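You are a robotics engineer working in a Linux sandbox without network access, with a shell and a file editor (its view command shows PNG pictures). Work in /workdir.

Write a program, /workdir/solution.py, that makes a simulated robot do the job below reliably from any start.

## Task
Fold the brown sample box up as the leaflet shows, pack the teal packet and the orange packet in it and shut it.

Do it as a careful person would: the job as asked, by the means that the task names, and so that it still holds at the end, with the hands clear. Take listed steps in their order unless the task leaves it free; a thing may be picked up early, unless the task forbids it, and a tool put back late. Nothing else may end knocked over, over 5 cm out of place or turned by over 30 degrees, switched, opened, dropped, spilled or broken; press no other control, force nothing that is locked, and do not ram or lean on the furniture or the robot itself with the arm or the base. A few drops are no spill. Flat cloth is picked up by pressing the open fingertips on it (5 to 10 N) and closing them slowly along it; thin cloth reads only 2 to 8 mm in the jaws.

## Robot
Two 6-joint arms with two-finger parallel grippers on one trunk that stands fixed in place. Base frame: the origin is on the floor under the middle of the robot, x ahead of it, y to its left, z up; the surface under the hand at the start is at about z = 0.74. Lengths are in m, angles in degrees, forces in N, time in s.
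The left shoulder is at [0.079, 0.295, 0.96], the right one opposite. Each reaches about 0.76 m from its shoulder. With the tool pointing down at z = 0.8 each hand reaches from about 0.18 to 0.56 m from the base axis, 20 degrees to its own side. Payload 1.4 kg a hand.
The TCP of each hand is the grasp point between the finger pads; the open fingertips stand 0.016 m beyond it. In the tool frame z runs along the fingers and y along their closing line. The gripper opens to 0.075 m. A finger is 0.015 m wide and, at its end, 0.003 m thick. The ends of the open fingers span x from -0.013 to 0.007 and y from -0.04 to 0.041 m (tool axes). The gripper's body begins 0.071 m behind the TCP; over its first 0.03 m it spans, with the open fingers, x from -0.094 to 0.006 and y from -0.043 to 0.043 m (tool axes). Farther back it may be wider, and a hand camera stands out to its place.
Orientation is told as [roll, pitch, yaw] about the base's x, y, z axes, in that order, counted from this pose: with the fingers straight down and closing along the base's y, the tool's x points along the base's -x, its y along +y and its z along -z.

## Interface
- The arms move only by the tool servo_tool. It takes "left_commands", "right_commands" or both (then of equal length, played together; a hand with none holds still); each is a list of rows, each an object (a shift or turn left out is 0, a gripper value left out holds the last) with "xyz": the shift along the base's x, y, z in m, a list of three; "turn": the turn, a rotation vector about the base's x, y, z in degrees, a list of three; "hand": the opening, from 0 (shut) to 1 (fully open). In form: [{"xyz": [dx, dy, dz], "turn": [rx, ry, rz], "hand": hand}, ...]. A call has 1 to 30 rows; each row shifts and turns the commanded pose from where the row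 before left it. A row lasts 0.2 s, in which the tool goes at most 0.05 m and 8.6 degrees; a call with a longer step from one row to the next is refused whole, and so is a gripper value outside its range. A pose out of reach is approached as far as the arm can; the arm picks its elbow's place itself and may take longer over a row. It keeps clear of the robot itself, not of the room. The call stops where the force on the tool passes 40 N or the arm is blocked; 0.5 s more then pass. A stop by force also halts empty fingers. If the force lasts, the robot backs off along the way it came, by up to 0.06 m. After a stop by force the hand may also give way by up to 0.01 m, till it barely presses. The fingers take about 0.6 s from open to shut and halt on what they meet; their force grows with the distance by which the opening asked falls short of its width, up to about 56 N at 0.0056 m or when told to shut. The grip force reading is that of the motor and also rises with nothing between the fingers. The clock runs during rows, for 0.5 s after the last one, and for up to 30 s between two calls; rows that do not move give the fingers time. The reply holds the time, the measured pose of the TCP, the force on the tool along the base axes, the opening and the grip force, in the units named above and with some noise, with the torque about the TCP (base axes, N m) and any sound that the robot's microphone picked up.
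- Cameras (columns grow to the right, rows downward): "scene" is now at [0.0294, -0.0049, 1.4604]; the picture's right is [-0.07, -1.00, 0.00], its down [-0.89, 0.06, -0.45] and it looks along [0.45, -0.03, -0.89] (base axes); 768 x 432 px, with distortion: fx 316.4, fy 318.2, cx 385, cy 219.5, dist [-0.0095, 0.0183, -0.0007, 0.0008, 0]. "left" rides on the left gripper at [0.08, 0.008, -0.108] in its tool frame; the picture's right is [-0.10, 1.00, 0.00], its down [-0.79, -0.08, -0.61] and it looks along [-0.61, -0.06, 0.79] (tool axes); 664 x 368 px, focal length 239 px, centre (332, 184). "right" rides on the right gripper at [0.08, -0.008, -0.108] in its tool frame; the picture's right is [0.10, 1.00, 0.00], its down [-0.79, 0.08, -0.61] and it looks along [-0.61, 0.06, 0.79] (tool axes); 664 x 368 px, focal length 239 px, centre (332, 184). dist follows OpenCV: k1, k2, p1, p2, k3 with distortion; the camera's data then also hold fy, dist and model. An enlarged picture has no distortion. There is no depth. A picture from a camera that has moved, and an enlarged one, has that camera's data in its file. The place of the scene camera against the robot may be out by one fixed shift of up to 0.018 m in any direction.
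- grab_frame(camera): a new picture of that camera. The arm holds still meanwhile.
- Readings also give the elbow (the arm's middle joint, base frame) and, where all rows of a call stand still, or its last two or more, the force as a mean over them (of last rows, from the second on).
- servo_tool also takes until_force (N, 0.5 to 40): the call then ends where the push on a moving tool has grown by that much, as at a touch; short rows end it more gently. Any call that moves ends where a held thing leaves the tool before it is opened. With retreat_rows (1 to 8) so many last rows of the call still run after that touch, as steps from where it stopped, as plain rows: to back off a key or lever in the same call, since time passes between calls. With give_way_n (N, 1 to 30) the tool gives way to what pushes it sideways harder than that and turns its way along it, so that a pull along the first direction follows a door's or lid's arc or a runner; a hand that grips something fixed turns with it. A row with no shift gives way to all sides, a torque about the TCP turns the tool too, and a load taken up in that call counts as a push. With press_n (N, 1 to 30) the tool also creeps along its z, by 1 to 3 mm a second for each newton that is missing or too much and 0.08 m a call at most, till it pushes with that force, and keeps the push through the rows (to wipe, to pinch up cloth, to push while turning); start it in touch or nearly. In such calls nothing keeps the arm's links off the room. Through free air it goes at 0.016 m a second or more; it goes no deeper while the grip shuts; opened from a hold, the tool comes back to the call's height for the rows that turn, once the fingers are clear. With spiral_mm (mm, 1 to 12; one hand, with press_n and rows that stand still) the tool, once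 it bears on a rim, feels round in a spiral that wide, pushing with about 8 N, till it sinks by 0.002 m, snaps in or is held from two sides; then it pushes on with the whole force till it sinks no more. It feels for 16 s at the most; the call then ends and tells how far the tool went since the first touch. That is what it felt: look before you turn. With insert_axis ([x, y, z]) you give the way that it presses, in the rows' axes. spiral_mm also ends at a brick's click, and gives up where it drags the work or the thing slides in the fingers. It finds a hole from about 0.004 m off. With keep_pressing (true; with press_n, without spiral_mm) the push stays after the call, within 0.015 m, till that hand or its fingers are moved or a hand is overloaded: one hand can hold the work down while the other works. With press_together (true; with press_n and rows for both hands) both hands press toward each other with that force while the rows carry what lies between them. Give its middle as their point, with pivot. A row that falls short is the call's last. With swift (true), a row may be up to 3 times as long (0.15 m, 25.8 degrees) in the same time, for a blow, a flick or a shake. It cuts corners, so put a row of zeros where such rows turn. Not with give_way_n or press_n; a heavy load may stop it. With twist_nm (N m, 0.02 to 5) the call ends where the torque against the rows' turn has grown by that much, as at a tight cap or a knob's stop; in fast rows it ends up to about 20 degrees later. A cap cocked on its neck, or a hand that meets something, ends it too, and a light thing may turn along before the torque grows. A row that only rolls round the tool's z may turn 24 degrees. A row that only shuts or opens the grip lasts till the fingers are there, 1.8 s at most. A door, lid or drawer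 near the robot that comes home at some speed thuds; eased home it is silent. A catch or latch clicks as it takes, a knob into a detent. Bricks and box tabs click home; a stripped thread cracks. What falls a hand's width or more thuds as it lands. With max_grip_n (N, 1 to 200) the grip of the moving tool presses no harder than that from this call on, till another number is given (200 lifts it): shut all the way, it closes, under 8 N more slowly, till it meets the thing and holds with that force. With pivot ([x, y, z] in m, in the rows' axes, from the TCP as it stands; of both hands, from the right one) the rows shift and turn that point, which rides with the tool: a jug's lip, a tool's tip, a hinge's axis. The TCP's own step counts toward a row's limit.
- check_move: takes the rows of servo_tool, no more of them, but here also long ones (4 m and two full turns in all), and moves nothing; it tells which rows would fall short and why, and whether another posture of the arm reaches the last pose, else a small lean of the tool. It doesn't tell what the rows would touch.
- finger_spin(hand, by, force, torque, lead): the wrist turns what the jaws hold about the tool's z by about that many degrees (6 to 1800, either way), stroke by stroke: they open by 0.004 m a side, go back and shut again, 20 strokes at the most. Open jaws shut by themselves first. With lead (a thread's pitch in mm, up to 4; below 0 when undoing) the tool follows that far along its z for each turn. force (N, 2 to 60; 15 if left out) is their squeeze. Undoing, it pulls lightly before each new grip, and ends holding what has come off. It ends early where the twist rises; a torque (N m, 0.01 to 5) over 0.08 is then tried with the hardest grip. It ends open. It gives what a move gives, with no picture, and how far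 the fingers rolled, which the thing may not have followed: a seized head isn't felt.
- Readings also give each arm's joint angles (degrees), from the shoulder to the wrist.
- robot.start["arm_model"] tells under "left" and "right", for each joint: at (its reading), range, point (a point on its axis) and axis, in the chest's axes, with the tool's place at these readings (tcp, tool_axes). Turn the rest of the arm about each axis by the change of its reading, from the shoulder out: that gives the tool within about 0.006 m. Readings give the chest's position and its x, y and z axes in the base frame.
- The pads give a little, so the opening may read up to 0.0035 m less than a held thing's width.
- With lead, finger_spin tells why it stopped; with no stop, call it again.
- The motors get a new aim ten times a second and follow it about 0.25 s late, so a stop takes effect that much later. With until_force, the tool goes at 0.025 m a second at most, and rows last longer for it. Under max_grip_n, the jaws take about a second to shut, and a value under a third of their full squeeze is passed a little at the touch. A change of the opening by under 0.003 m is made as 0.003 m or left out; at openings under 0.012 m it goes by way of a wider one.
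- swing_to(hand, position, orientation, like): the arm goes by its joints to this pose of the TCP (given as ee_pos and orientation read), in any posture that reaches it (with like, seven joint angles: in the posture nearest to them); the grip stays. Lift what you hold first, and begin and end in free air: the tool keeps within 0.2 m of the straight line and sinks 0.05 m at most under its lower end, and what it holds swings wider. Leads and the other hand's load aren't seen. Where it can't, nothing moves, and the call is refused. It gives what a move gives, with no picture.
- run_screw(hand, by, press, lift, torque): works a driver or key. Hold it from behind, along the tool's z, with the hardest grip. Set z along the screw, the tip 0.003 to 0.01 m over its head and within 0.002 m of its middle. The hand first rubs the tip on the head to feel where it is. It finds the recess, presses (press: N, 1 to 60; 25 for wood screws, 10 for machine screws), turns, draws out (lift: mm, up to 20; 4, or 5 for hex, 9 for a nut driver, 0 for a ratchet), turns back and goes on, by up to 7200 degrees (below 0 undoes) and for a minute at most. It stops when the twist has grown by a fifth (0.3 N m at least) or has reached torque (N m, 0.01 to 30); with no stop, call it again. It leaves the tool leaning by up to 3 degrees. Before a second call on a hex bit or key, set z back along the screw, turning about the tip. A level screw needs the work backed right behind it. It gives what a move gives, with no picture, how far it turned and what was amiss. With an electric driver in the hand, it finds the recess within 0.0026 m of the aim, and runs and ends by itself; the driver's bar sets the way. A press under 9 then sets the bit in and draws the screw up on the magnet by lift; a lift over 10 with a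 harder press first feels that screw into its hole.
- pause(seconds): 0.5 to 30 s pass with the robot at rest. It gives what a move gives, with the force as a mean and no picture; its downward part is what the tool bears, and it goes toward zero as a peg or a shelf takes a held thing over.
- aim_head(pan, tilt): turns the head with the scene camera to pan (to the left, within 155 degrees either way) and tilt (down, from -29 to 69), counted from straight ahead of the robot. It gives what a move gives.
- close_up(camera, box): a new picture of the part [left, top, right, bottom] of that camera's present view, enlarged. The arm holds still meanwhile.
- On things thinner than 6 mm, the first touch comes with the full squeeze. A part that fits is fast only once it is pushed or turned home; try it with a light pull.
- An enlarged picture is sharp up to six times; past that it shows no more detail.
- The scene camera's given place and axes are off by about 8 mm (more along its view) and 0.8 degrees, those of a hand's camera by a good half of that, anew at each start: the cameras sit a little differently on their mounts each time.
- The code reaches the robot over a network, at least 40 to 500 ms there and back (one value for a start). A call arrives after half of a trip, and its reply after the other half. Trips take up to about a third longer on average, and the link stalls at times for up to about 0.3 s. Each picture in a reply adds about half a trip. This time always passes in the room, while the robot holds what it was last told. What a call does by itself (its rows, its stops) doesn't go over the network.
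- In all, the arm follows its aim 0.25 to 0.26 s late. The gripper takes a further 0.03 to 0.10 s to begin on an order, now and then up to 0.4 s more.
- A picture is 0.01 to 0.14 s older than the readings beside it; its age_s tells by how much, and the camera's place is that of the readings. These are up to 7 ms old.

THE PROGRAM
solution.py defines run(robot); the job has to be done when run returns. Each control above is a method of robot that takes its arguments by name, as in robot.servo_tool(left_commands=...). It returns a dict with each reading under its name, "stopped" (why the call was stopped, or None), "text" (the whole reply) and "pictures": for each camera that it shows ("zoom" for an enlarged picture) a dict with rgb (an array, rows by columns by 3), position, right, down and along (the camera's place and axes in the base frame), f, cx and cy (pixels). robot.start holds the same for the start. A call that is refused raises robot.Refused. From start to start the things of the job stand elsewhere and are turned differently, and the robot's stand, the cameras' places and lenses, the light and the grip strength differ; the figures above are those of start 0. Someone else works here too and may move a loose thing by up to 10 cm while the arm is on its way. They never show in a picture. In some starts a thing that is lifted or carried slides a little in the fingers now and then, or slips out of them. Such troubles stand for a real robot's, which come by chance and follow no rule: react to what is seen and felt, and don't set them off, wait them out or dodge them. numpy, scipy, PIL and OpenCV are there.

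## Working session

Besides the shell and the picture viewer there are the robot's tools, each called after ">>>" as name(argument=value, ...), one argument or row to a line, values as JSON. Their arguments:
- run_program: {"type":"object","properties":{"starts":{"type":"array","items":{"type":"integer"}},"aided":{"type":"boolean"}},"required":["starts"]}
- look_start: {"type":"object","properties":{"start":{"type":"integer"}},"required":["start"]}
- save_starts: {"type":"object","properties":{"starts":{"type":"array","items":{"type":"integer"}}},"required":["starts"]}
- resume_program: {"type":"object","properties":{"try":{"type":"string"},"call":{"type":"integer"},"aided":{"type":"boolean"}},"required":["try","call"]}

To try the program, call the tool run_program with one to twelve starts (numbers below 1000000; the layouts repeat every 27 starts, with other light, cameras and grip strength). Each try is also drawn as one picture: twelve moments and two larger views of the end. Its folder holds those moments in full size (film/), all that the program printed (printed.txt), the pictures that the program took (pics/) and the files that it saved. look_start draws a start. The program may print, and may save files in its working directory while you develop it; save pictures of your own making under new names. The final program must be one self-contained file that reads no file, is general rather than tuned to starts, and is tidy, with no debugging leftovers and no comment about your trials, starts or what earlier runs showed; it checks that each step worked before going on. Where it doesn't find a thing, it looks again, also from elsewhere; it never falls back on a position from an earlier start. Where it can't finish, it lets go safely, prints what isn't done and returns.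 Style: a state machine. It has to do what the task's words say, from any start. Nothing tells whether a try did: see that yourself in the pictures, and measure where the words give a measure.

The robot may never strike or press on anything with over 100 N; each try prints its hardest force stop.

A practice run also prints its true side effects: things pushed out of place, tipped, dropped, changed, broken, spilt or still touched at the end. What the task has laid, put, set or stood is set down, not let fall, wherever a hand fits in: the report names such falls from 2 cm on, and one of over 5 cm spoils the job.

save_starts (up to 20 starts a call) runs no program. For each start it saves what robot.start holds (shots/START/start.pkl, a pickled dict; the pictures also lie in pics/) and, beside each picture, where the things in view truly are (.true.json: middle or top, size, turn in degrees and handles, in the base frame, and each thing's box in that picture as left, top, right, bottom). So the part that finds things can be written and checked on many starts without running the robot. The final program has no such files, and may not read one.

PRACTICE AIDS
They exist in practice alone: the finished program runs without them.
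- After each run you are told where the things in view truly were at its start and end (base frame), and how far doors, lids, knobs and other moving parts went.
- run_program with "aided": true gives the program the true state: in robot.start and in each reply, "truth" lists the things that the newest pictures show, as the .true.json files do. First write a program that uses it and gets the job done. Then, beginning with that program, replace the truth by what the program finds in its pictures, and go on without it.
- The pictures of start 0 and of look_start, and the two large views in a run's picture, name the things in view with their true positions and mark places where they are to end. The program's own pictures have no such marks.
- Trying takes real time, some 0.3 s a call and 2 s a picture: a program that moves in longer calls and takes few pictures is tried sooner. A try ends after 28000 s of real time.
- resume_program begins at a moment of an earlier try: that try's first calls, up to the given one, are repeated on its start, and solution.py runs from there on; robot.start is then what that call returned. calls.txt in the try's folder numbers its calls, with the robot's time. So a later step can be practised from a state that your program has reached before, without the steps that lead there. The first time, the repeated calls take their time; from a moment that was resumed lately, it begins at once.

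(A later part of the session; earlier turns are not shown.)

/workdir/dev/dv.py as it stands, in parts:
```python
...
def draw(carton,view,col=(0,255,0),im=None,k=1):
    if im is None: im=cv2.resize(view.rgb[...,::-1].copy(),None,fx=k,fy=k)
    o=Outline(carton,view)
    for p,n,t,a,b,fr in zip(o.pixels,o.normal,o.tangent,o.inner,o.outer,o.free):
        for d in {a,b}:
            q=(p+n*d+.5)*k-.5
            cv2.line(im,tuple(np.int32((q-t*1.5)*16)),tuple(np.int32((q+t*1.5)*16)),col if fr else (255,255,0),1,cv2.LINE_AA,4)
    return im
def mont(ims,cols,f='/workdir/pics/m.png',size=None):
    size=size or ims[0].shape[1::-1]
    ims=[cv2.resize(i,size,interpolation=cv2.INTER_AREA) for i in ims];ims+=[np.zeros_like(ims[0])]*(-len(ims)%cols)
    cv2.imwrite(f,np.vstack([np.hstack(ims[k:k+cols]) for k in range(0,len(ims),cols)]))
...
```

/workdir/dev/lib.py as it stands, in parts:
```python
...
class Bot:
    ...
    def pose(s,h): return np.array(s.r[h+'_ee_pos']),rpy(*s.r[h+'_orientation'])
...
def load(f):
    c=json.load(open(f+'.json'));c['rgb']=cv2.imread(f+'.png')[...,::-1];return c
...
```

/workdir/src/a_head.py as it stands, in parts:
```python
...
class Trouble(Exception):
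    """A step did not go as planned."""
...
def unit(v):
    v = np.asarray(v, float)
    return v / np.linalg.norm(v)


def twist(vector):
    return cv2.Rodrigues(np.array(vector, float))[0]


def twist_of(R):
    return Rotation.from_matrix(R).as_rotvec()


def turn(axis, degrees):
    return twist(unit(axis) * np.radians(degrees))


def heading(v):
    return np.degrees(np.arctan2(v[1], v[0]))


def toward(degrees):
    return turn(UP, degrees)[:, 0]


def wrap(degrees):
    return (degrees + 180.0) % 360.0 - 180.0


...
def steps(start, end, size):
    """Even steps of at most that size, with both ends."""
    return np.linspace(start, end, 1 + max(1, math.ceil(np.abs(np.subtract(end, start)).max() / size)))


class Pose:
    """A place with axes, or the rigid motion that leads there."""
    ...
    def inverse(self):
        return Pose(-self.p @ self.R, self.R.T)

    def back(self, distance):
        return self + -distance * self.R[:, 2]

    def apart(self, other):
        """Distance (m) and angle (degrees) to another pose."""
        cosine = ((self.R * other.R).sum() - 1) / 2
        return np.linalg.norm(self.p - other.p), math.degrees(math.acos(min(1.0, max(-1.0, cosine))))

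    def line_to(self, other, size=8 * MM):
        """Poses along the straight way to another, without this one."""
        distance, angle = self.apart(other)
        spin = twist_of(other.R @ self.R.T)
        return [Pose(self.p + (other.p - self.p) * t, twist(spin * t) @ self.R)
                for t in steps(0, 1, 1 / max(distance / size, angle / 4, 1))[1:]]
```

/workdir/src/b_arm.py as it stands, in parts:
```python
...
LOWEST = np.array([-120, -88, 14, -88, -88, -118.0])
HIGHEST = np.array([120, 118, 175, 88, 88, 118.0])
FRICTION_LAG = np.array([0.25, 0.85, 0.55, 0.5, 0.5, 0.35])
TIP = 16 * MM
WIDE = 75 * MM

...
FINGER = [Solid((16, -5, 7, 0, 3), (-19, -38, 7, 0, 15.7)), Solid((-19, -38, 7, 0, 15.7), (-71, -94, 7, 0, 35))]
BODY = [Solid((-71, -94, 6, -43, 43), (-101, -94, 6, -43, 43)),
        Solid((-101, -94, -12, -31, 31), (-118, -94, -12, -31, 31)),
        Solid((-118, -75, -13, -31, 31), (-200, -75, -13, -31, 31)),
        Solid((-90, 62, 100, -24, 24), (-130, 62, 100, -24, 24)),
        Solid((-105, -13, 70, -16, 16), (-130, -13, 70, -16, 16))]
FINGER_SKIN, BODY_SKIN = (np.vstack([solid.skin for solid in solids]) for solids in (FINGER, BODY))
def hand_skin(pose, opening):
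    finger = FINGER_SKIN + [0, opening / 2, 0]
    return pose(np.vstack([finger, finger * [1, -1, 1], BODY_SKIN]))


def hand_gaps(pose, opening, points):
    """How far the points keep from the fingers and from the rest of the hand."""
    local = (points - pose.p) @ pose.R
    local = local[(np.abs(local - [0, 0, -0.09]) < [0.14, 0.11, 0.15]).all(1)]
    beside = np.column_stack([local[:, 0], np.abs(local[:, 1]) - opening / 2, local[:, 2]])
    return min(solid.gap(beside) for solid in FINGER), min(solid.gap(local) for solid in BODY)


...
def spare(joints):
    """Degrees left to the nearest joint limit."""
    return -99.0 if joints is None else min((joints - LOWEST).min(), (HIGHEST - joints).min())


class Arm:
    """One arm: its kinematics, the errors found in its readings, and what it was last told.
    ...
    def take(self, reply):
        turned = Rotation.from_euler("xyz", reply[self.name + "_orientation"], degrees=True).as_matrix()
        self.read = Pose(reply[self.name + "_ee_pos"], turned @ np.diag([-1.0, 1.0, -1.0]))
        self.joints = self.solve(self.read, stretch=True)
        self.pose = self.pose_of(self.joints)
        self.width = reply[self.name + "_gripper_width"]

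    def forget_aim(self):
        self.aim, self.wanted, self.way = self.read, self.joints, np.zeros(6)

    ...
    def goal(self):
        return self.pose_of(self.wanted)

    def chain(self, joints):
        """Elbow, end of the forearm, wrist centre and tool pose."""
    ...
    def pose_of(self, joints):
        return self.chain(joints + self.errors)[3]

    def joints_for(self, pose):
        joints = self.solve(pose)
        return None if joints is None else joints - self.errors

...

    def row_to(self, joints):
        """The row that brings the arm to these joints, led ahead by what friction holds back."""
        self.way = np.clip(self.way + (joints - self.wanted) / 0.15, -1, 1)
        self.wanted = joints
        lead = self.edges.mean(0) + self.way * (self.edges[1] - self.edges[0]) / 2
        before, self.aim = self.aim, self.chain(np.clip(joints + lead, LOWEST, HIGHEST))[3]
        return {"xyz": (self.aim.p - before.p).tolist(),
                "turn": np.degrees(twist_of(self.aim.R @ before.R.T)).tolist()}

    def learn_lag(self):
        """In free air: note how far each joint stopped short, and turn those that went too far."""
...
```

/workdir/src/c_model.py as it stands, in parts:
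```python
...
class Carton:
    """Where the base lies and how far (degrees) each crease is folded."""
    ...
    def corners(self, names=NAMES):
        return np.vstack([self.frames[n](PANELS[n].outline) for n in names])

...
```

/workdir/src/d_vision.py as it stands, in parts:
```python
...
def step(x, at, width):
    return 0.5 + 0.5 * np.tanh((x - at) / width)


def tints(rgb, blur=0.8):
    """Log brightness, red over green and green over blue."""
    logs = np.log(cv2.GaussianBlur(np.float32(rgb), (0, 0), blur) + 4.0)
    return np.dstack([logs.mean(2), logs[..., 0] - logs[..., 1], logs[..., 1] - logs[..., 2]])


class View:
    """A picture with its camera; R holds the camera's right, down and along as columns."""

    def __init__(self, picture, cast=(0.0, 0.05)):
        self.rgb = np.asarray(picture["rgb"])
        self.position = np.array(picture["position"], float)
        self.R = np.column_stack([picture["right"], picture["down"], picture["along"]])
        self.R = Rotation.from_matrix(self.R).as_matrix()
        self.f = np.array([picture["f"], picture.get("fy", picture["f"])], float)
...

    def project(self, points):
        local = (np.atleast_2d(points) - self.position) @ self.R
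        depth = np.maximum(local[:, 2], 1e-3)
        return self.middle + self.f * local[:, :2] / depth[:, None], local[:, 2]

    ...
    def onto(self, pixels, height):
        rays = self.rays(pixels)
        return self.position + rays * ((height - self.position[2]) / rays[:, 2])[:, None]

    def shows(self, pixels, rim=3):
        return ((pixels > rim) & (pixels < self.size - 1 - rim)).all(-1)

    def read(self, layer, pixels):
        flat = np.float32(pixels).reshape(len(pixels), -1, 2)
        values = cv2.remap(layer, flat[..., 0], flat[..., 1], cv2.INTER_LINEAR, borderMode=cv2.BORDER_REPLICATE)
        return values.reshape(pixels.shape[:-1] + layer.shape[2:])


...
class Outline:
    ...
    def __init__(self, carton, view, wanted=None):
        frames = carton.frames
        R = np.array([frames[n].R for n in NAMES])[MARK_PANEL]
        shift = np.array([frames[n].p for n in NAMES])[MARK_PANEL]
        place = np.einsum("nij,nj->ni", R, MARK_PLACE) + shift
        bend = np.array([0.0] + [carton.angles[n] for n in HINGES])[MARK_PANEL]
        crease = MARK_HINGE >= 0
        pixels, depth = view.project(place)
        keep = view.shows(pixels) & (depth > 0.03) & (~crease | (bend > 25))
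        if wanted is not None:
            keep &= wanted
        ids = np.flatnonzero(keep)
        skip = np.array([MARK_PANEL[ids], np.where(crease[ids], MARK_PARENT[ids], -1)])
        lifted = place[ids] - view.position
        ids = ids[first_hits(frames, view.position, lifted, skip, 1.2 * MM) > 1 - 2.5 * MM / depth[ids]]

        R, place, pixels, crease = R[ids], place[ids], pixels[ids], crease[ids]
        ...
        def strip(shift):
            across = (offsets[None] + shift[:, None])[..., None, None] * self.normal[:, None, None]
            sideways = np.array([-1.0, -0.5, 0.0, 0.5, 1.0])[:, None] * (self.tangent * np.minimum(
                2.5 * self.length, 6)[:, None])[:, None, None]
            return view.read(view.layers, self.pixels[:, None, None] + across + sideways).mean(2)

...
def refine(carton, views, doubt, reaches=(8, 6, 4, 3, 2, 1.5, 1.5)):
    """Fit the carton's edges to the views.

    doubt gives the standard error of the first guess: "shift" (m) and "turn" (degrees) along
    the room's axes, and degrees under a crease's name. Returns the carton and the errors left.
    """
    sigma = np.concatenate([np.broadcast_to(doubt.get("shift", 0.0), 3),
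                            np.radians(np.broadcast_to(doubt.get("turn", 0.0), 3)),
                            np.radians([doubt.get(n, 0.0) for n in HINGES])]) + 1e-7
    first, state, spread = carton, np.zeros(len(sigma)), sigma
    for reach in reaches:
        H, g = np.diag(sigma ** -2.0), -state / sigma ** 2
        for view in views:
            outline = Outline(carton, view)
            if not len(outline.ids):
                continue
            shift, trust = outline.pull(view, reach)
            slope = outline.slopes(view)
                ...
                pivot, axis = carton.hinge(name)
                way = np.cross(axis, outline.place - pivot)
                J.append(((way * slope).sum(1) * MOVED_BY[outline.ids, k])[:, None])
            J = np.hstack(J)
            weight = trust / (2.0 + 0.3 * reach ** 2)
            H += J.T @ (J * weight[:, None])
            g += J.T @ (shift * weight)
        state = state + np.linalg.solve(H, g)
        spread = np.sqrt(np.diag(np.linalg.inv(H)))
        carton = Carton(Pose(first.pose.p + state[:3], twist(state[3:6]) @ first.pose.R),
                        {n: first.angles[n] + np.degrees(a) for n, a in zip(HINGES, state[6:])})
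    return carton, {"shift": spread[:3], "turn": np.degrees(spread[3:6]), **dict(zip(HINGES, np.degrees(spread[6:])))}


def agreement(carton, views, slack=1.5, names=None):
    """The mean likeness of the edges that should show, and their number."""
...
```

```bash
cd /workdir; cat > /tmp/t5.py <<'E'
exec(open('/workdir/dev/dv.py').read())
ims=[]
for s in (2,11,13,18,19,23):
    sc,z,tr=pickle.load(open(f'/workdir/runs/023_start{s}/survey.pkl','rb'))
    ims.append(sc['rgb'][...,::-1].copy());print(s,len(tr),sc['f'],sc['position'])
mont(ims,2)
E
python /tmp/t5.py
```

```text
2 11 327.0 [ 0.038  -0.0002  1.4678]
11 9 260.3 [ 0.0378 -0.0002  1.4676]
13 6 277.1 [0.038  0.     1.4678]
18 8 306.6 [0.038  0.0001 1.4677]
19 6 321.6 [0.0379 0.0002 1.4678]
23 6 315.8 [ 0.038  -0.      1.4677]
```

View /workdir/pics/m.png

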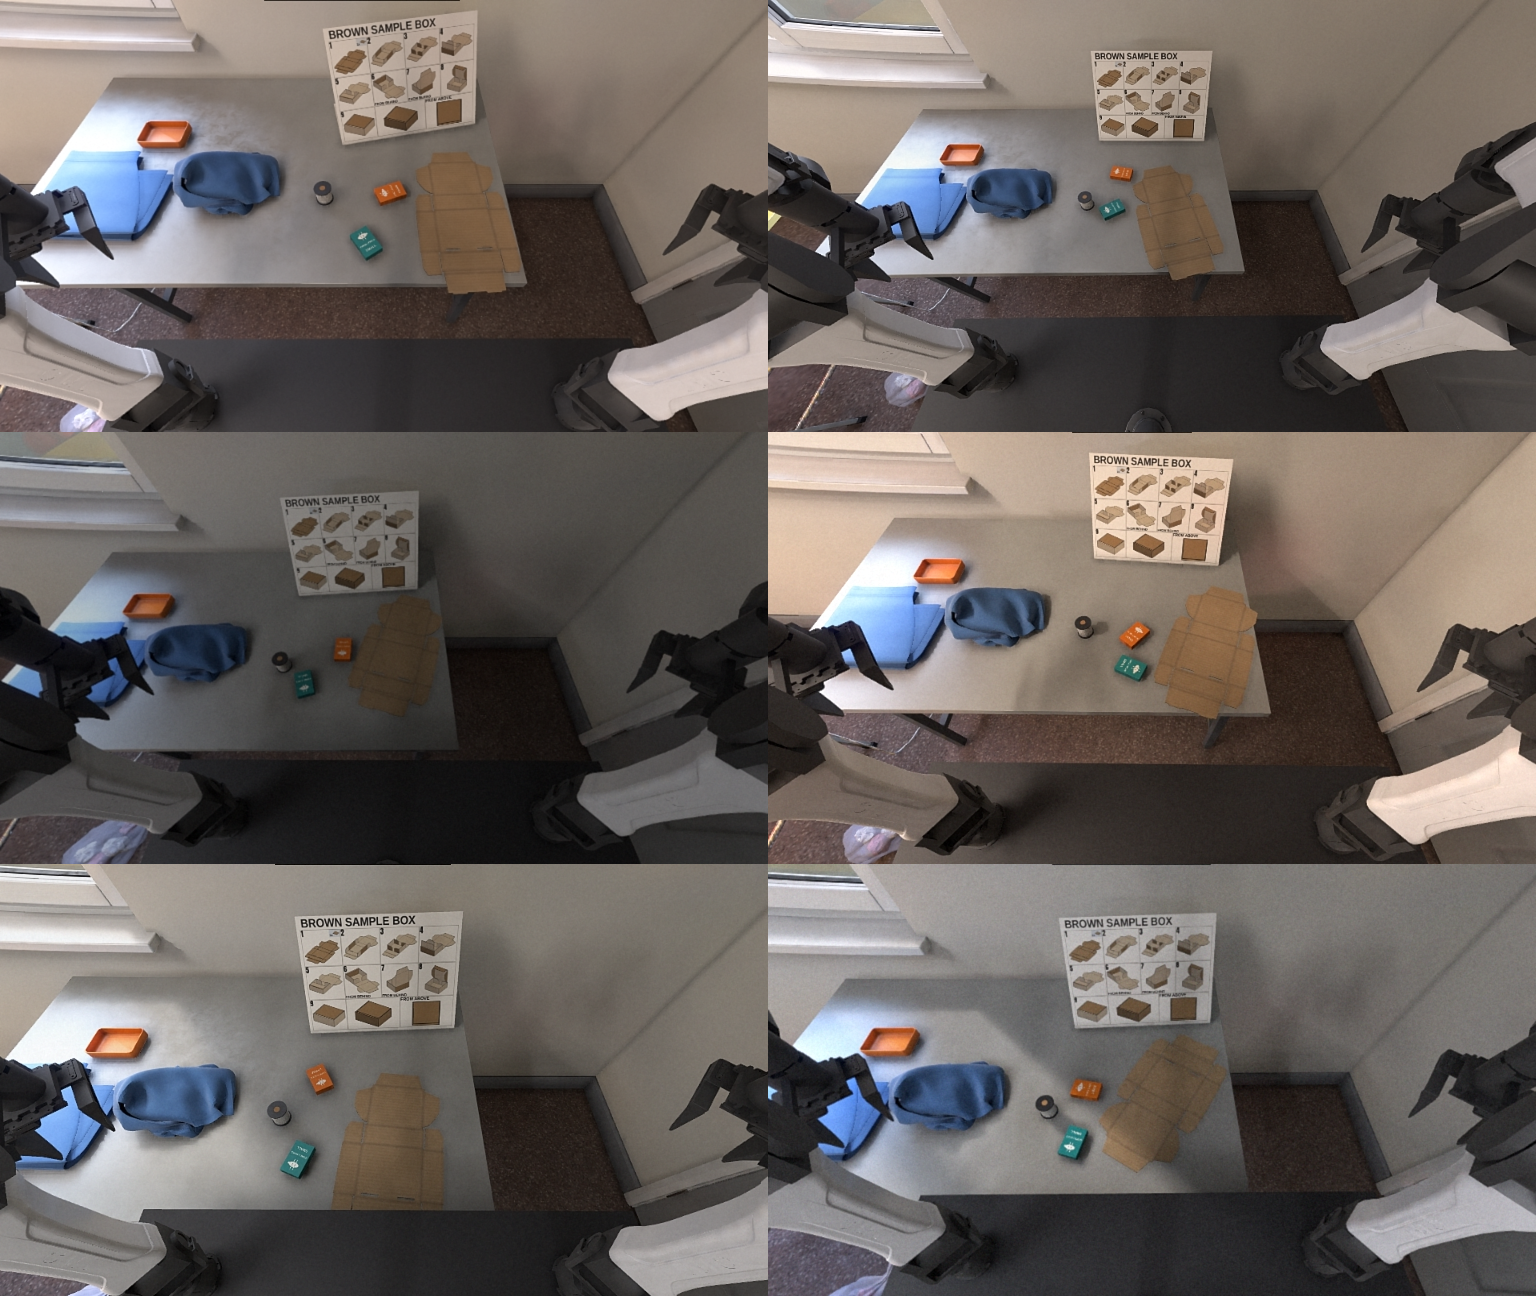

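```bash
cd /workdir; python - <<'E'
s=open('/workdir/src/d_vision.py').read()
i=s.index('class View:');j=s.index('    def project(self')
s=s[:i]+'''def grey_of(tint, guess):
    """The tint that grey things have in a picture, or the guess where it shows too few of them."""
    pixels = tint[::4, ::4].reshape(-1, 3)
    pixels = pixels[(pixels[:, 0] > np.percentile(pixels[:, 0], 90) - 0.9) & (pixels[:, 0] < 5.45), 1:]
    grey = np.array(guess)
    for reach in (0.22, 0.16, 0.12):
        near = pixels[np.linalg.norm(pixels - grey, axis=1) < reach]
        if len(near) < 0.08 * len(pixels):
            return np.array(guess)
        grey = np.median(near, axis=0)
    return grey


class View:
    """A picture with its camera, whose axes are the picture's right, down and along."""

    def __init__(self, picture, grey=(0.0, 0.05)):
        self.rgb = np.asarray(picture["rgb"])
        given = np.column_stack([picture["right"], picture["down"], picture["along"]])
        self.place(Pose(picture["position"], Rotation.from_matrix(given).as_matrix()))
        self.f = np.array([picture["f"], picture.get("fy", picture["f"])], float)
        self.middle = np.array([picture["cx"], picture["cy"]], float) - 0.5
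        self.size = np.array(self.rgb.shape[1::-1])
        if "dist" in picture:
            K = np.array([[self.f[0], 0, self.middle[0]], [0, self.f[1], self.middle[1]], [0, 0, 1]])
            self.rgb = cv2.undistort(self.rgb, K, np.array(picture["dist"], float))
        tint = tints(self.rgb)
        self.grey = grey_of(tint, grey)
        self.tint = tint - np.float32([0, *self.grey])
        red, yellow = cv2.GaussianBlur(self.tint[..., 1:], (0, 0), 0.8).transpose(2, 0, 1)
        self.card = np.float32(step(yellow, 0.2, 0.07) * step(red, 0.06, 0.05) * (1 - step(red, 0.6, 0.08)))
        self.layers = np.dstack([self.tint, self.card])
        self.screen = np.full(self.card.shape, 9.0, np.float32)

    def place(self, camera):
        self.camera, self.position, self.R = camera, camera.p, camera.R

    def hide_behind(self, bodies):
        """Note what these convex bodies, each a set of points, cover."""
        seen = [self.project(body) for body in bodies]
        seen = [(pixels[depth > 0.01], depth[depth > 0.01].min()) for pixels, depth in seen if (depth > 0.01).sum() > 3]
        for pixels, depth in sorted(seen, key=lambda pair: -pair[1]):
            cv2.fillConvexPoly(self.screen, cv2.convexHull(np.int32(pixels)), float(depth))
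        self.screen = cv2.erode(self.screen, np.ones((7, 7)))

'''+s[j:]
s=s.replace('''        keep = view.shows(pixels) & (depth > 0.03) & (~crease | (bend > 25))''','''        keep = view.shows(pixels) & (depth > 0.03) & (depth < view.read(view.screen, pixels))
        keep &= ~crease | (bend > 25)''')
s=s.replace('''        flat = np.float32(pixels).reshape(len(pixels), -1, 2)''','''        flat = np.float32(np.clip(pixels, -9e3, 9e3)).reshape(len(pixels), -1, 2)''')
s=s.replace('''Returns the carton and the errors left.''','''Returns the carton and the covariance left.''')
s=s.replace("first, state, spread = carton, np.zeros(len(sigma)), sigma","first, state = carton, np.zeros(len(sigma))")
s=s.replace("        spread = np.sqrt(np.diag(np.linalg.inv(H)))\n","")
s=s.replace('''    return carton, {"shift": spread[:3], "turn": np.degrees(spread[3:6]), **dict(zip(HINGES, np.degrees(spread[6:])))}''','''    return carton, np.linalg.inv(H)''')
open('/workdir/src/d_vision.py','w').write(s)
E
cat > src/e_find.py <<'E'


# ---------------------------------------------------------------- finding things

CELL = 4 * MM
MAP_X, MAP_Y = np.arange(0.0, 1.1, CELL), np.arange(-0.6, 0.7, CELL)
MAP = np.dstack([*np.meshgrid(MAP_X, MAP_Y, indexing="ij"), np.full((len(MAP_X), len(MAP_Y)), TABLE)])
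PACKET = np.array([48, 75, 18]) * MM
PACKET_CORNERS = np.array(list(itertools.product((-0.5, 0.5), repeat=3))) * PACKET
PACKET_DOTS = np.array(list(itertools.product(*(steps(-h, h, 10 * MM) for h in PACKET / 2))))
COLOURS = ("teal", "orange")


def from_above(view, layer):
    """A layer of the view drawn on the map of the table's plane, and where the view shows that plane."""
    pixels = view.project(MAP.reshape(-1, 3))[0].reshape(*MAP.shape[:2], 2)
    return view.read(layer, pixels), view.shows(pixels) & (view.read(view.screen, pixels) > 5)


def blank_guesses(view):
    """Flat cartons that match the brown of the view best, one for each way round."""
    card, shown = from_above(view, view.card)
    brown = np.float32((card - 0.5) * shown)
    reach, found = 76, []
    padded = cv2.copyMakeBorder(brown, *[reach] * 4, cv2.BORDER_CONSTANT)
    for yaw in range(0, 360, 4):
        shape = np.zeros((2 * reach + 1,) * 2, np.float32)
        for panel in PANELS.values():
            cells = (panel.outline @ turn(UP, yaw).T)[:, 1::-1] / CELL + reach
            cv2.fillPoly(shape, [np.int32(np.round(cells))], 1.0)
        match = cv2.matchTemplate(padded, 2 * shape - cv2.dilate(shape, np.ones((11, 11))), cv2.TM_CCORR)
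        cell = np.unravel_index(match.argmax(), match.shape)
        found.append((match[cell], yaw, cell))
    best = max(found)
    other = max(f for f in found if abs(wrap(f[1] - best[1])) > 90)
    return [Carton.lying(*MAP[cell][:2], yaw) for _, yaw, cell in (best, other)]


def table_corner(view, carton):
    """The x of the table's front edge and the y of its right edge, from where its light top ends."""
    light = from_above(view, view.tint[..., 0])[0]
    middle = carton.at(0, 0)

    def edge(strip, places, low, high):
        rise = np.percentile(strip[4:] - strip[:-4], 60, axis=1)
        rise = np.where((places[2:-2] > low) & (places[2:-2] < high), np.maximum(rise, 0), 0)
        near = np.abs(np.arange(len(rise)) - rise.argmax()) < 5
        return np.average(places[2:-2][near], weights=rise[near] ** 2 + 1e-9)

    right = edge(light[(MAP_X > 0.32) & (MAP_X < 0.5)].T, MAP_Y, middle[1] - 0.45, middle[1])
    front = edge(light[:, (MAP_Y > right) & (MAP_Y < 0.3)], MAP_X, 0.1, middle[0])
    return front, right


def other_things(view, corner, known):
    """Points on all that stands on the table besides the known bodies, taken as half as tall as it looks long."""
    tint, shown = from_above(view, view.tint)
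    light = np.uint8(np.clip(tint[..., 0] * 45, 0, 255))
    odd = np.abs(np.float32(light) - cv2.medianBlur(light, 31)) > 0.33 * 45
    odd |= np.linalg.norm(tint[..., 1:], axis=2) > 0.3
    covered = np.zeros(odd.shape, np.uint8)
    for body in known:
        flat = view.onto(view.project(body)[0], TABLE)
        cv2.fillConvexPoly(covered, cv2.convexHull(np.int32((flat - MAP[0, 0])[:, 1::-1] / CELL)), 1)
    odd &= shown & (cv2.dilate(covered, np.ones((9, 9))) == 0)
    odd &= (MAP[..., 0] > corner[0] + 0.03) & (MAP[..., 1] > corner[1] + 0.02)
    odd = cv2.morphologyEx(np.uint8(odd), cv2.MORPH_CLOSE, np.ones((9, 9)))
    points = [np.zeros((0, 3))]
    for contour in cv2.findContours(odd, cv2.RETR_EXTERNAL, cv2.CHAIN_APPROX_NONE)[0]:
        rim = MAP[contour[::3, 0, 1], contour[::3, 0, 0]]
        if cv2.contourArea(contour) > 20:
            away = np.linalg.norm((rim - view.position)[:, :2], axis=1)
            height = np.clip(np.ptp(away) * (view.position[2] - TABLE) / away.min() / 2, 0.04, 0.35)
            points += [rim[away < away.min() + 0.15] + z * UP for z in steps(0.01, height, 0.025)]
    points = np.vstack(points)
    return points[points[:, 0] < 0.9]


def packet_mask(view, colour):
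    red, yellow = view.tint[..., 1], view.tint[..., 2]
    mask = (red < -0.45) & (np.abs(yellow) < 0.25) if colour == "teal" else (red > 0.55) & (yellow > 0.3)
    return cv2.morphologyEx(np.uint8(mask & (view.screen > 5)), cv2.MORPH_OPEN, np.ones((2, 2)))


def find_packet(view, colour, floor=TABLE):
    """The pose of a packet that lies flat at that height, from the outline of its colour, or None."""
    mask = cv2.morphologyEx(packet_mask(view, colour), cv2.MORPH_CLOSE, np.ones((5, 5)))
    ways = np.array([toward(a)[:2] for a in range(0, 360, 10)])
    best = (2.0 * MM, None)
    for contour in cv2.findContours(mask, cv2.RETR_EXTERNAL, cv2.CHAIN_APPROX_NONE)[0]:
        rim = np.float64(contour[:, 0]) - 0.5
        flat = view.onto(rim, floor + PACKET[2])
        area = cv2.contourArea(cv2.convexHull(np.float32(flat[:, :2]))) / (PACKET[0] * PACKET[1])
        if not 0.6 < area < 2.2 or not view.shows(rim, 1).all():
            continue
        extent = (rim @ ways.T).max(0) + 0.5
        scale = view.project(flat.mean(0))[1][0] / view.f[0]

        def lying(x):
            return Pose([x[0], x[1], floor + PACKET[2] / 2], turn(UP, x[2]))

        def misfit(x):
            return ((view.project(lying(x)(PACKET_CORNERS))[0] @ ways.T).max(0) - extent) * scale - x[3]

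        for yaw in (0, 60, 120):
            fit = least_squares(misfit, [*flat.mean(0)[:2], yaw, 0], x_scale=[MM, MM, 1, MM], loss="soft_l1", f_scale=MM)
            error = np.abs(fit.fun).mean() + max(0.0, abs(fit.x[3]) - 2 * MM - scale) / 2
            if error < best[0]:
                best = (error, lying(fit.x))
    return best[1]
E
sed -i 's#\[a-d\]_#[a-e]_#' dev/dv.py
cat > /tmp/t6.py <<'E'
exec(open('/workdir/dev/dv.py').read())
ims=[]
for s in (2,11,13,18,19,23):
    sc,z,tr=pickle.load(open(f'/workdir/runs/023_start{s}/survey.pkl','rb'));T={o['name']:o for o in tr}
    v=View(sc);vz=View(z,v.grey);t=time.time()
    G=[refine(g,[v],{'shift':(.02,.02,0),'turn':(0,0,5)},(4,3,2,1.5))[0] for g in blank_guesses(v)]
    A=[agreement(g,[v])[0] for g in G];c=G[int(np.argmax(A))]
    co=table_corner(v,c)
    print(s,v.grey.round(2),vz.grey.round(2),np.round(A,2),c.pose.p[:2]-T['brown sample box']['centre'][:2],round(wrap(c.yaw-T['brown sample box']['yaw']),1),np.round(co,3),round(time.time()-t,2))
    P={}
    for col in COLOURS:
        for w in(v,vz):
            p=find_packet(w,col);o=T[col+' packet']
            print('   ',col,None if p is None else ((p.p-o['centre']).round(3),round(wrap(2*(heading(p.R[:,0])-o['yaw']))/2,1)),end='')
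            if p is not None:P[col]=p
    print()
    th=other_things(v,co,[c.corners([n]) for n in NAMES]+[p(PACKET_CORNERS) for p in P.values()]);print('    things',len(th))
    im=draw(c,v)
    for u in v.project(th)[0]: cv2.circle(im,tuple(np.int32(u)),1,(0,0,255),-1)
    cv2.polylines(im,[np.int32(v.project([[co[0],.3,TABLE],[*co,TABLE],[.7,co[1],TABLE]])[0])],False,(255,0,255))
    ims.append(im)
mont(ims,2)
E
python /tmp/t6.py
```

```text
2 [0.09 0.08] [0.07 0.06] [0.33 0.2 ] [ 0.0079 -0.0031] 0.4 [ 0.311 -0.335] 0.24
    teal (array([ 0.008, -0.001,  0.   ]), np.float64(1.2))    teal (array([0.009, 0.   , 0.   ]), np.float64(1.0))    orange (array([ 0.009, -0.002,  0.   ]), np.float64(-1.4))    orange (array([ 0.011, -0.001,  0.   ]), np.float64(-0.3))
    things 1218
11 [0.09 0.09] [0.07 0.07] [0.21 0.14] [0.0008 0.0103] -0.1 [ 0.304 -0.271] 0.24
    teal (array([-0.003,  0.009,  0.   ]), np.float64(0.6))    teal (array([-0.002,  0.011,  0.   ]), np.float64(1.6))    orange None    orange (array([-0.001,  0.012,  0.   ]), np.float64(0.5))
    things 837
13 [0.03 0.04] [0.02 0.03] [0.34 0.22] [-0.0098 -0.0093] 0.1 [ 0.176 -0.19 ] 0.24
    teal (array([-0.01 , -0.009,  0.   ]), np.float64(-2.7))    teal (array([-0.01 , -0.009,  0.   ]), np.float64(-2.2))    orange (array([-0.011, -0.01 ,  0.   ]), np.float64(-0.5))    orange (array([-0.01 , -0.009,  0.   ]), np.float64(-0.7))
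    things 1209
18 [0.12 0.12] [0.11 0.12] [0.34 0.21] [ 0.0034 -0.0146] -0.6 [ 0.31  -0.295] 0.23
    teal (array([ 0.005, -0.015,  0.   ]), np.float64(0.3))    teal (array([ 0.006, -0.014,  0.   ]), np.float64(-0.3))    orange None    orange (array([ 0.006, -0.015,  0.   ]), np.float64(-0.5))
    things 846
19 [0.04 0.05] [0.03 0.05] [0.22 0.13] [-0.0105 -0.0035] -0.0 [ 0.174 -0.236] 0.24
    teal (array([-0.01 , -0.003,  0.   ]), np.float64(-0.4))    teal None    orange None    orange (array([-0.01 , -0.004,  0.   ]), np.float64(-0.7))
    things 1460
23 [0.02 0.02] [0.02 0.02] [0.28 0.16] [0.0118 0.0122] 0.9 [ 0.203 -0.215] 0.23
    teal (array([0.011, 0.007, 0.   ]), np.float64(1.2))    teal (array([0.011, 0.007, 0.   ]), np.float64(0.6))    orange (array([0.007, 0.007, 0.   ]), np.float64(2.9))    orange (array([0.008, 0.009, 0.   ]), np.float64(0.8))
    things 1264
```

View /workdir/pics/m.png

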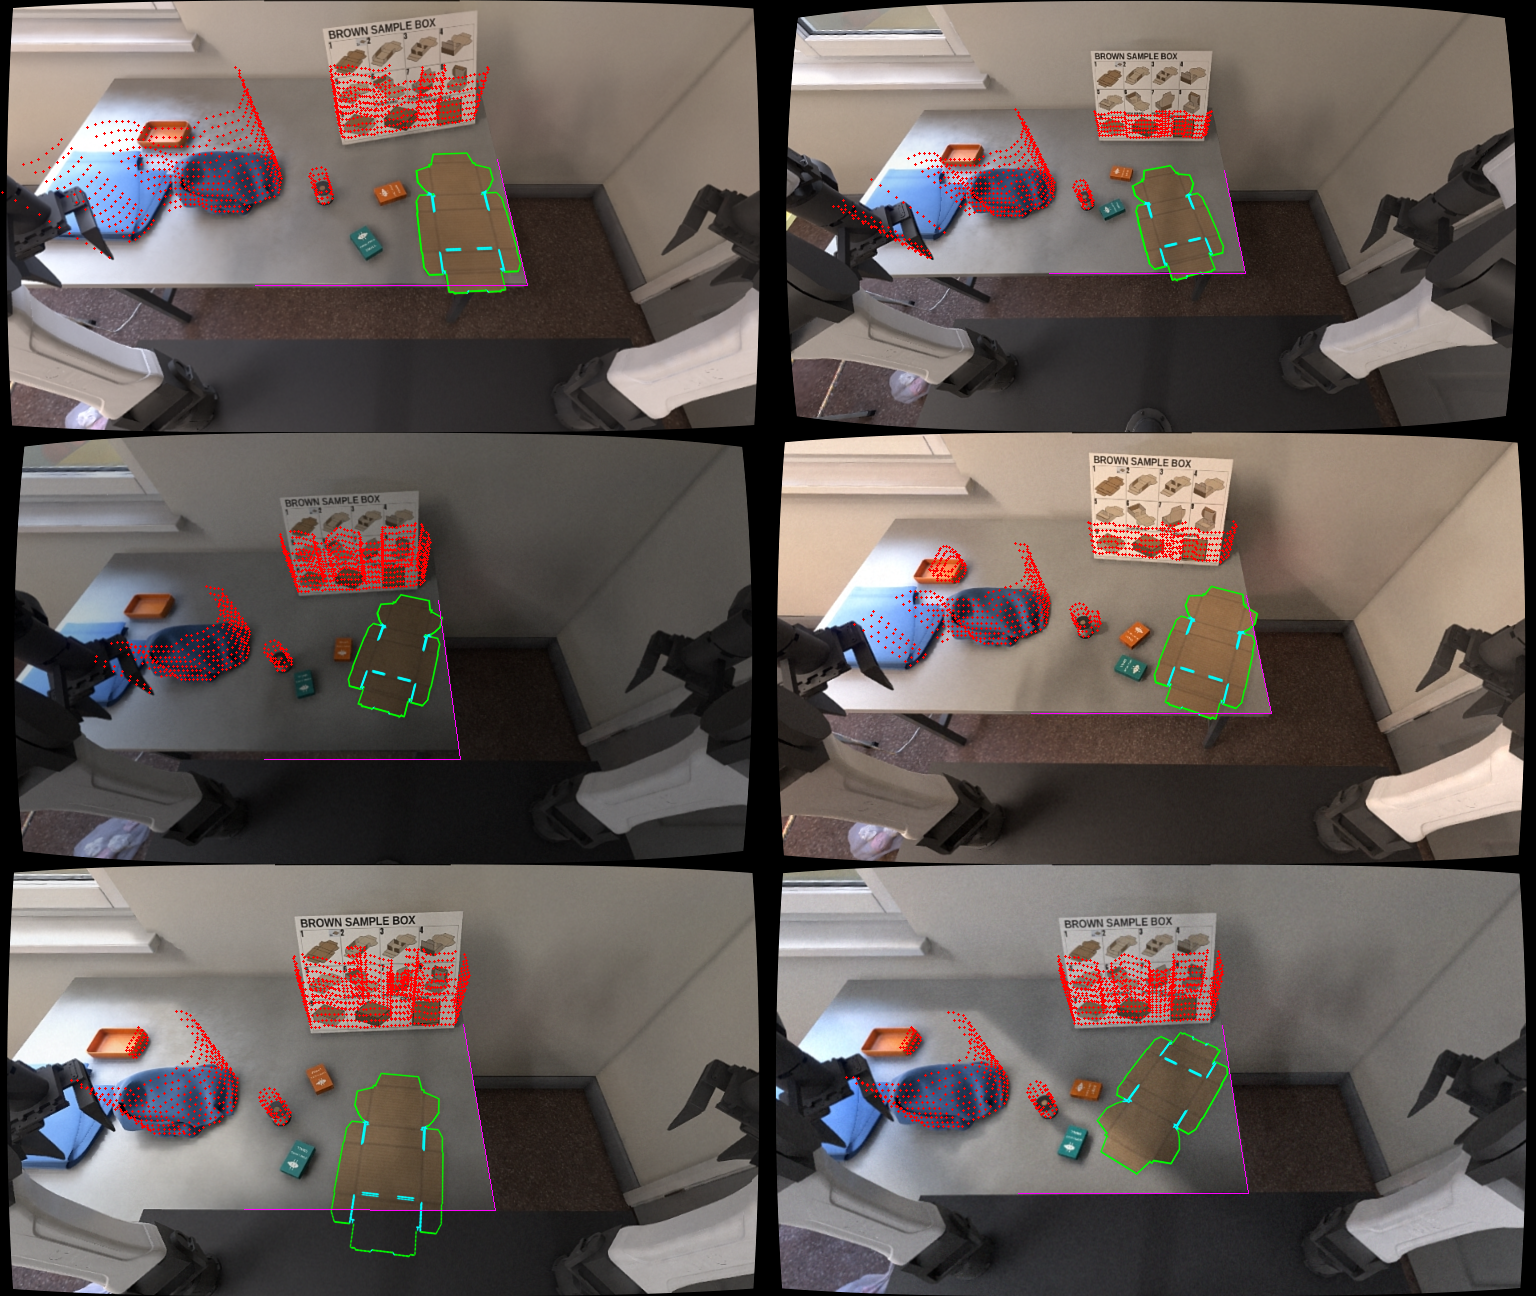

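```bash
cd /workdir; sed -i 's/np.clip(np.ptp(away) \*/np.clip(np.ptp(rim[:, 0]) */' src/e_find.py; cat > /tmp/t7.py <<'E'
exec(open('/workdir/dev/dv.py').read())
ims=[]
for s in (11,13,18,19):
    sc,z,tr=pickle.load(open(f'/workdir/runs/023_start{s}/survey.pkl','rb'));T={o['name']:o for o in tr}
    vz=View(z)
    for col in COLOURS:
        u=np.int32(vz.project(T[col+' packet']['centre'])[0][0]);sl=np.s_[u[1]-45:u[1]+45,u[0]-45:u[0]+45]
        m=packet_mask(vz,col)[sl];ims+=[vz.rgb[sl][...,::-1].copy(),np.dstack([m*255]*3)]
        t=vz.tint[sl][m>0];print(s,col,np.percentile(t,[10,50,90],axis=0).round(2).tolist())
mont(ims,8,size=(160,160))
E
python /tmp/t7.py
```

```text
11 teal [[3.57, -0.93, -0.07], [4.3, -0.83, -0.05], [4.48, -0.48, 0.01]]
11 orange [[3.87, 0.5, 0.51], [4.37, 0.62, 0.77], [4.46, 0.69, 1.03]]
13 teal [[3.28, -1.08, -0.03], [3.71, -0.97, -0.02], [3.91, -0.44, 0.0]]
13 orange [[3.4, 0.5, 0.51], [3.8, 0.67, 1.01], [3.99, 0.71, 1.2]]
18 teal [[4.17, -0.98, -0.03], [4.38, -0.88, -0.02], [4.52, -0.47, -0.0]]
18 orange [[3.58, 0.55, 0.57], [4.43, 0.64, 0.98], [4.52, 0.66, 1.11]]
19 teal [[3.41, -0.83, -0.06], [4.39, -0.78, -0.05], [4.46, -0.53, -0.0]]
19 orange [[3.64, 0.53, 0.52], [4.35, 0.62, 0.69], [4.4, 0.65, 0.9]]
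```

View /workdir/pics/m.png

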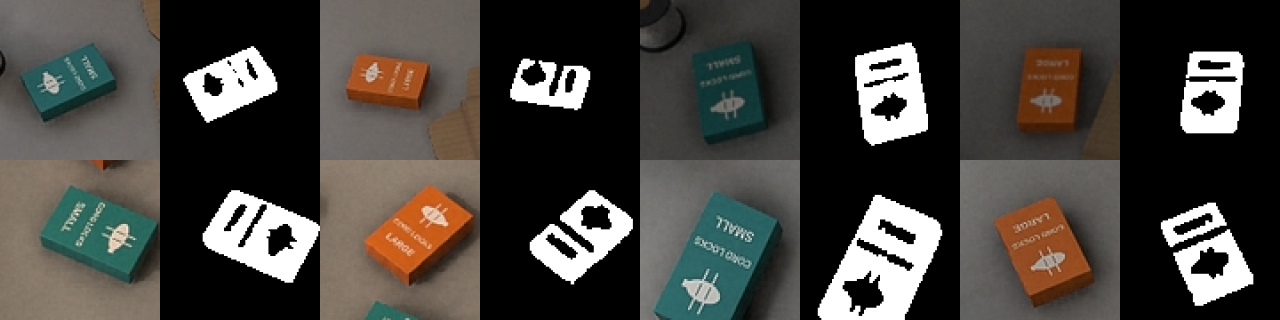

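```bash
cd /workdir; python - <<'E'
s=open('/workdir/src/e_find.py').read()
s=s.replace('''(red < -0.45) & (np.abs(yellow) < 0.25) if colour == "teal" else (red > 0.55) & (yellow > 0.3)''','''(red < -0.4) & (np.abs(yellow) < 0.2) if colour == "teal" else (red > 0.47) & (yellow > 0.4)''')
s=s.replace('''cv2.morphologyEx(np.uint8(mask & (view.screen > 5)), cv2.MORPH_OPEN, np.ones((2, 2)))''','''cv2.medianBlur(np.uint8(mask & (view.screen > 5)), 3)''')
s=s.replace("np.float64(contour[:, 0]) - 0.5","np.float64(contour[:, 0])")
open('/workdir/src/e_find.py','w').write(s)
s=open('/workdir/src/b_arm.py').read()
s=s.replace('''    def row_to(self, joints):
        """The row that brings''','''    def bodies(self):
        """The hand and forearm as they stand, each convex piece as a set of points."""
        fingers = [(solid.skin + [0, self.width / 2, 0]) * [1, s, 1] for solid in FINGER for s in (1, -1)]
        links = self.links(self.joints)
        return ([self.pose(piece) for piece in fingers + [solid.skin for solid in BODY]]
                + [np.vstack([a + BALL, b + BALL]) for a, b in zip(links, links[1:])])

    def rows_to(self, joints):
        """The rows (mostly one) that bring''')
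s=s.replace('''        return {"xyz": (self.aim.p - before.p).tolist(),
                "turn": np.degrees(twist_of(self.aim.R @ before.R.T)).tolist()}
''','''        shift, spin = self.aim.p - before.p, np.degrees(twist_of(self.aim.R @ before.R.T))
        count = 1 + int(max(np.linalg.norm(shift) / 0.048, np.linalg.norm(spin) / 8.4))
        return [{"xyz": (shift / count).tolist(), "turn": (spin / count).tolist()} for _ in range(count)]
''')
s=s.replace('''TIP = 16 * MM
''','''LINK_RADIUS = 0.04
BALL = LINK_RADIUS * np.array([unit(v) for v in itertools.product((-1, 0, 1), repeat=3) if any(v)])
TIP = 16 * MM
''')
open('/workdir/src/b_arm.py','w').write(s)
E
cat > src/f_rig.py <<'E'


# ---------------------------------------------------------------- keeping clear

TRUNK = np.array([[x, y, z] for x in (-0.1, 0.145) for y in (-0.36, 0.36) for z in (0.86, 0.9)])
ROOMY = 0.02


class Obstacles:
    """The table, the robot's trunk and a cloud of points on everything else."""

    def __init__(self, corner, *clouds):
        self.corner = corner
        self.points = np.vstack([np.zeros((0, 3)), *clouds])

    def plus(self, *clouds):
        return Obstacles(self.corner, self.points, *clouds)

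    def above_table(self, points):
        return np.max([points[:, 2] - TABLE, self.corner[0] - points[:, 0], self.corner[1] - points[:, 1]], axis=0)

    def gaps(self, arm, joints, opening):
        """How far the fingers, and the rest of the arm, keep clear."""
        pose, links = arm.pose_of(joints), arm.links(joints)
        fingers, body = hand_gaps(pose, opening, self.points)
        skin = hand_skin(pose, opening)
        fixed = np.minimum(self.above_table(skin), (skin - TRUNK[-1])[:, ::2].max(1))
        count = 2 * len(FINGER_SKIN)
        squares = ((links ** 2).sum(1)[:, None] - 2 * links @ self.points.T + (self.points ** 2).sum(1)).min(initial=1.0)
        forearm = min(math.sqrt(max(squares, 0.0)), self.above_table(links).min()) - LINK_RADIUS
        return min(fingers, fixed[:count].min()), min(body, fixed[count:].min(), forearm)

    def gap(self, arm, joints, opening):
        return min(self.gaps(arm, joints, opening))


def route(arm, goal, obstacles, opening):
    """A path of joints from where the arm is to the goal that keeps clear of the obstacles."""
    ends = [(arm.pose_of(q), obstacles.gap(arm, q, opening)) for q in (arm.wanted, goal)]
    rng = np.random.default_rng(0)

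    def clear(joints):
        pose = arm.pose_of(joints)
        needed = min(ROOMY, *(gap - 2 * MM + 0.15 * max(0.0, pose.apart(end)[0] - 0.01) for end, gap in ends))
        return obstacles.gap(arm, joints, opening) > needed

    def above(pose, joints, daring):
        lifted = arm.joints_for(pose.back(rng.uniform(0, 0.08)) + UP * rng.uniform(0, 0.14)
                                + rng.normal(0, 0.08 * daring, 3))
        if spare(lifted) < 2:
            lifted = joints - [0, rng.uniform(4, 25), 0, 0, 0, 0]
        return np.clip(lifted + rng.normal(0, 8 * daring, 6), LOWEST + 2, HIGHEST - 2)

    found = []
    for attempt in range(600):
        stations = [arm.wanted, goal]
        if attempt:
            stations[1:1] = [above(pose, q, min(1.0, attempt / 200)) for (pose, _), q in zip(ends, stations)]
        if attempt > 30 and attempt % 2:
            stations.insert(2, np.clip((stations[1] + stations[2]) / 2 + rng.normal([0, -20, 0, 0, 0, 0], 15),
                                       LOWEST + 2, HIGHEST - 2))
        path = np.vstack([steps(a, b, 1.5)[1:] for a, b in zip(stations, stations[1:])])
        if all(clear(q) for q in rng.permutation(path)):
            found.append(path)
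            if not attempt or len(found) == 3:
                break
    if not found:
        raise Trouble(f"no free way for the {arm.name} arm")
    return min(found, key=len)


# ---------------------------------------------------------------- driving the robot

class Rig:
    """The robot with its two arms and three cameras, in true coordinates."""

    def __init__(self, robot):
        self.robot = robot
        self.left, self.right = self.arms = Arm("left", robot.start), Arm("right", robot.start)
        self.head_mount = Pose()
        self.greys = {}

    def other(self, arm):
        return self.left if arm is self.right else self.right

    def call(self, name, **arguments):
        try:
            reply = getattr(self.robot, name)(**arguments)
        except self.robot.Refused as refusal:
            raise Trouble(f"{name} was refused: {refusal}") from None
        if "left_ee_pos" in reply:
            for arm in self.arms:
                arm.take(reply)
        return reply

    def play(self, rows, **options):
        """Run each arm's rows together."""
        count = max(map(len, rows.values()))
        rows = {arm: own + [{"xyz": [0, 0, 0]}] * (count - len(own)) for arm, own in rows.items()}
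        for first in range(0, count, 30):
            reply = self.call("servo_tool", **options,
                              **{arm.name + "_commands": own[first:first + 30] for arm, own in rows.items()})
            if reply["stopped"] or "out of reach" in reply["text"]:
                for arm in rows:
                    arm.forget_aim()
                raise Trouble(f"a move was cut short ({reply['stopped'] or 'out of reach'})")

    def drive(self, paths, pace=1.0, openings=None):
        """Lead each arm along its path of joints, all ending together; pace 1 is about 0.15 m a second."""
        paths = {arm: np.vstack([arm.wanted, path]) for arm, path in paths.items()}
        lengths = {}
        for arm, path in paths.items():
            poses = [arm.pose_of(q) for q in path]
            strides = np.array([a.apart(b) for a, b in zip(poses, poses[1:])]) / [0.03, 6.0]
            strides = np.maximum(strides.max(1), np.abs(np.diff(path, axis=0)).max(1) / 7)
            lengths[arm] = np.cumsum([0, *(strides + 1e-6)])
        count = math.ceil(max(length[-1] for length in lengths.values()) / pace)
        rows = {}
        for arm, path in paths.items():
            marks = np.linspace(0, lengths[arm][-1], count + 1)[1:]
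            stations = np.column_stack([np.interp(marks, lengths[arm], joint) for joint in path.T])
            rows[arm] = [row for q in stations for row in arm.rows_to(q)]
            if openings and arm in openings:
                arm.opening = openings[arm]
                rows[arm][0]["hand"] = arm.opening / WIDE
        self.play(rows)

    def follow(self, arm, poses, pace=0.5):
        """Lead the tool in straight lines through the poses."""
        poses = [arm.goal, *poses]
        path = [arm.joints_for(pose) for a, b in zip(poses, poses[1:]) for pose in a.line_to(b)]
        if min(map(spare, path)) < -1:
            raise Trouble(f"the {arm.name} arm cannot reach that far")
        self.drive({arm: path}, pace)

    def settle(self, arm, within=1.0 * MM):
        """Take out what the arm, in free air, has fallen short of its goal."""
        for _ in range(4):
            distance, angle = arm.pose.apart(arm.goal)
            if distance < within and angle < 700 * within:
                break
            arm.learn_lag()
            self.play({arm: arm.rows_to(arm.wanted)})

    def grip(self, arm, opening, **options):
        arm.opening = opening
        self.play({arm: [{"hand": opening / WIDE}, {"xyz": [0, 0, 0]}]}, **options)

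    def wait(self, seconds):
        self.call("pause", seconds=seconds)

    def swing(self, arm, joints):
        """Go by the robot's own joint move, which also sets what the motors are told."""
        pose = arm.chain(joints)[3]
        orientation = Rotation.from_matrix(pose.R @ np.diag([-1.0, 1.0, -1.0])).as_euler("xyz", degrees=True)
        self.call("swing_to", hand=arm.name, position=pose.p.tolist(), orientation=orientation.tolist())
        arm.aim, arm.wanted, arm.way = pose, joints, np.zeros(6)

    def view(self, camera, box=None):
        """A new picture with its camera put in its true place."""
        if box is None:
            picture = self.call("grab_frame", camera=camera)["pictures"][camera]
        else:
            picture = self.call("close_up", camera=camera, box=[int(v) for v in box])["pictures"]["zoom"]
        view = View(picture, self.greys.get(camera, (0.0, 0.05)))
        self.greys.setdefault(camera, view.grey)
        view.arm = next((arm for arm in self.arms if arm.name == camera), None)
        view.given = view.arm.read.inverse() @ view.camera if view.arm else view.camera
        view.joints = view.arm.joints if view.arm else None
        view.place(self.camera_of(view))
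        own = len(FINGER) * 2 + 1
        view.hide_behind([TRUNK] + [body for arm in self.arms
                                    for body in arm.bodies()[:own if arm is view.arm else None]])
        return view

    def camera_of(self, view):
        if view.arm is None:
            return view.given @ self.head_mount
        return view.arm.pose_of(view.joints) @ view.given @ view.arm.mount


class Calibration:
    """Finds the errors of the joints' readings and of the cameras' mounts from views of the blank lying still."""

    ARM_DOUBT = [1.0, 2.0, 2.0, 3.0, 3.0, 3.0] + [0.004] * 3 + [0.01] * 3
    DOUBT = np.array(2 * ARM_DOUBT + [0.009] * 3 + [0.012] * 3 + [0.05, 0.05, 10.0])
    SLACK = np.diag([0.7 * MM] * 3 + [0.003] * 3) ** 2

    def __init__(self, rig, carton):
        self.rig, self.first, self.carton = rig, carton, carton
        self.state = np.zeros(len(self.DOUBT))
        self.sightings = {}

    def put(self, state):
        values = state * self.DOUBT
        for arm, own in zip(self.rig.arms, (values[:12], values[12:24])):
            arm.errors, arm.mount = own[:6], Pose(own[6:9], twist(own[9:]))
        self.rig.head_mount = Pose(values[24:27], twist(values[27:30]))
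        return Pose(self.first.pose.p + [*values[30:32], 0], turn(UP, values[32]) @ self.first.pose.R)

    def misfit(self, state):
        blank, misses = self.put(state), []
        for view, (camera, seen, weight) in self.sightings.items():
            expected = camera @ self.rig.camera_of(view).inverse() @ blank
            miss = weight @ np.concatenate([expected.p - seen.p, cv2.Rodrigues(expected.R @ seen.R.T)[0][:, 0]])
            misses.append(miss / (1 + miss @ miss / 40) ** 0.35)
        return np.concatenate([state, *misses])

    def sight(self, view, reaches):
        """Fit the blank in one view; tells whether it was found there."""
        view.place(self.rig.camera_of(view))
        fits = [refine(self.carton, [view], {"shift": 0.02, "turn": 5}, r) for r in (reaches, (4, 3, 2, 1.5, 1.5))]
        (match, count), (seen, covariance) = max(((agreement(fit[0], [view]), fit) for fit in fits), key=lambda f: f[0])
        self.sightings.pop(view, None)
        if match > 0.2 and count > 25:
            weight = np.linalg.cholesky(np.linalg.inv(covariance[:6, :6] + self.SLACK)).T
            self.sightings[view] = view.camera, seen.pose, weight
        return view in self.sightings

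    def solve(self):
        self.state = least_squares(self.misfit, self.state, method="lm", xtol=1e-4, ftol=1e-5).x
        self.carton = Carton(self.put(self.state))
E
sed -i 's#\[a-e\]_#[a-f]_#' dev/dv.py; python /tmp/t6.py | grep -c None
```

```text
1
```

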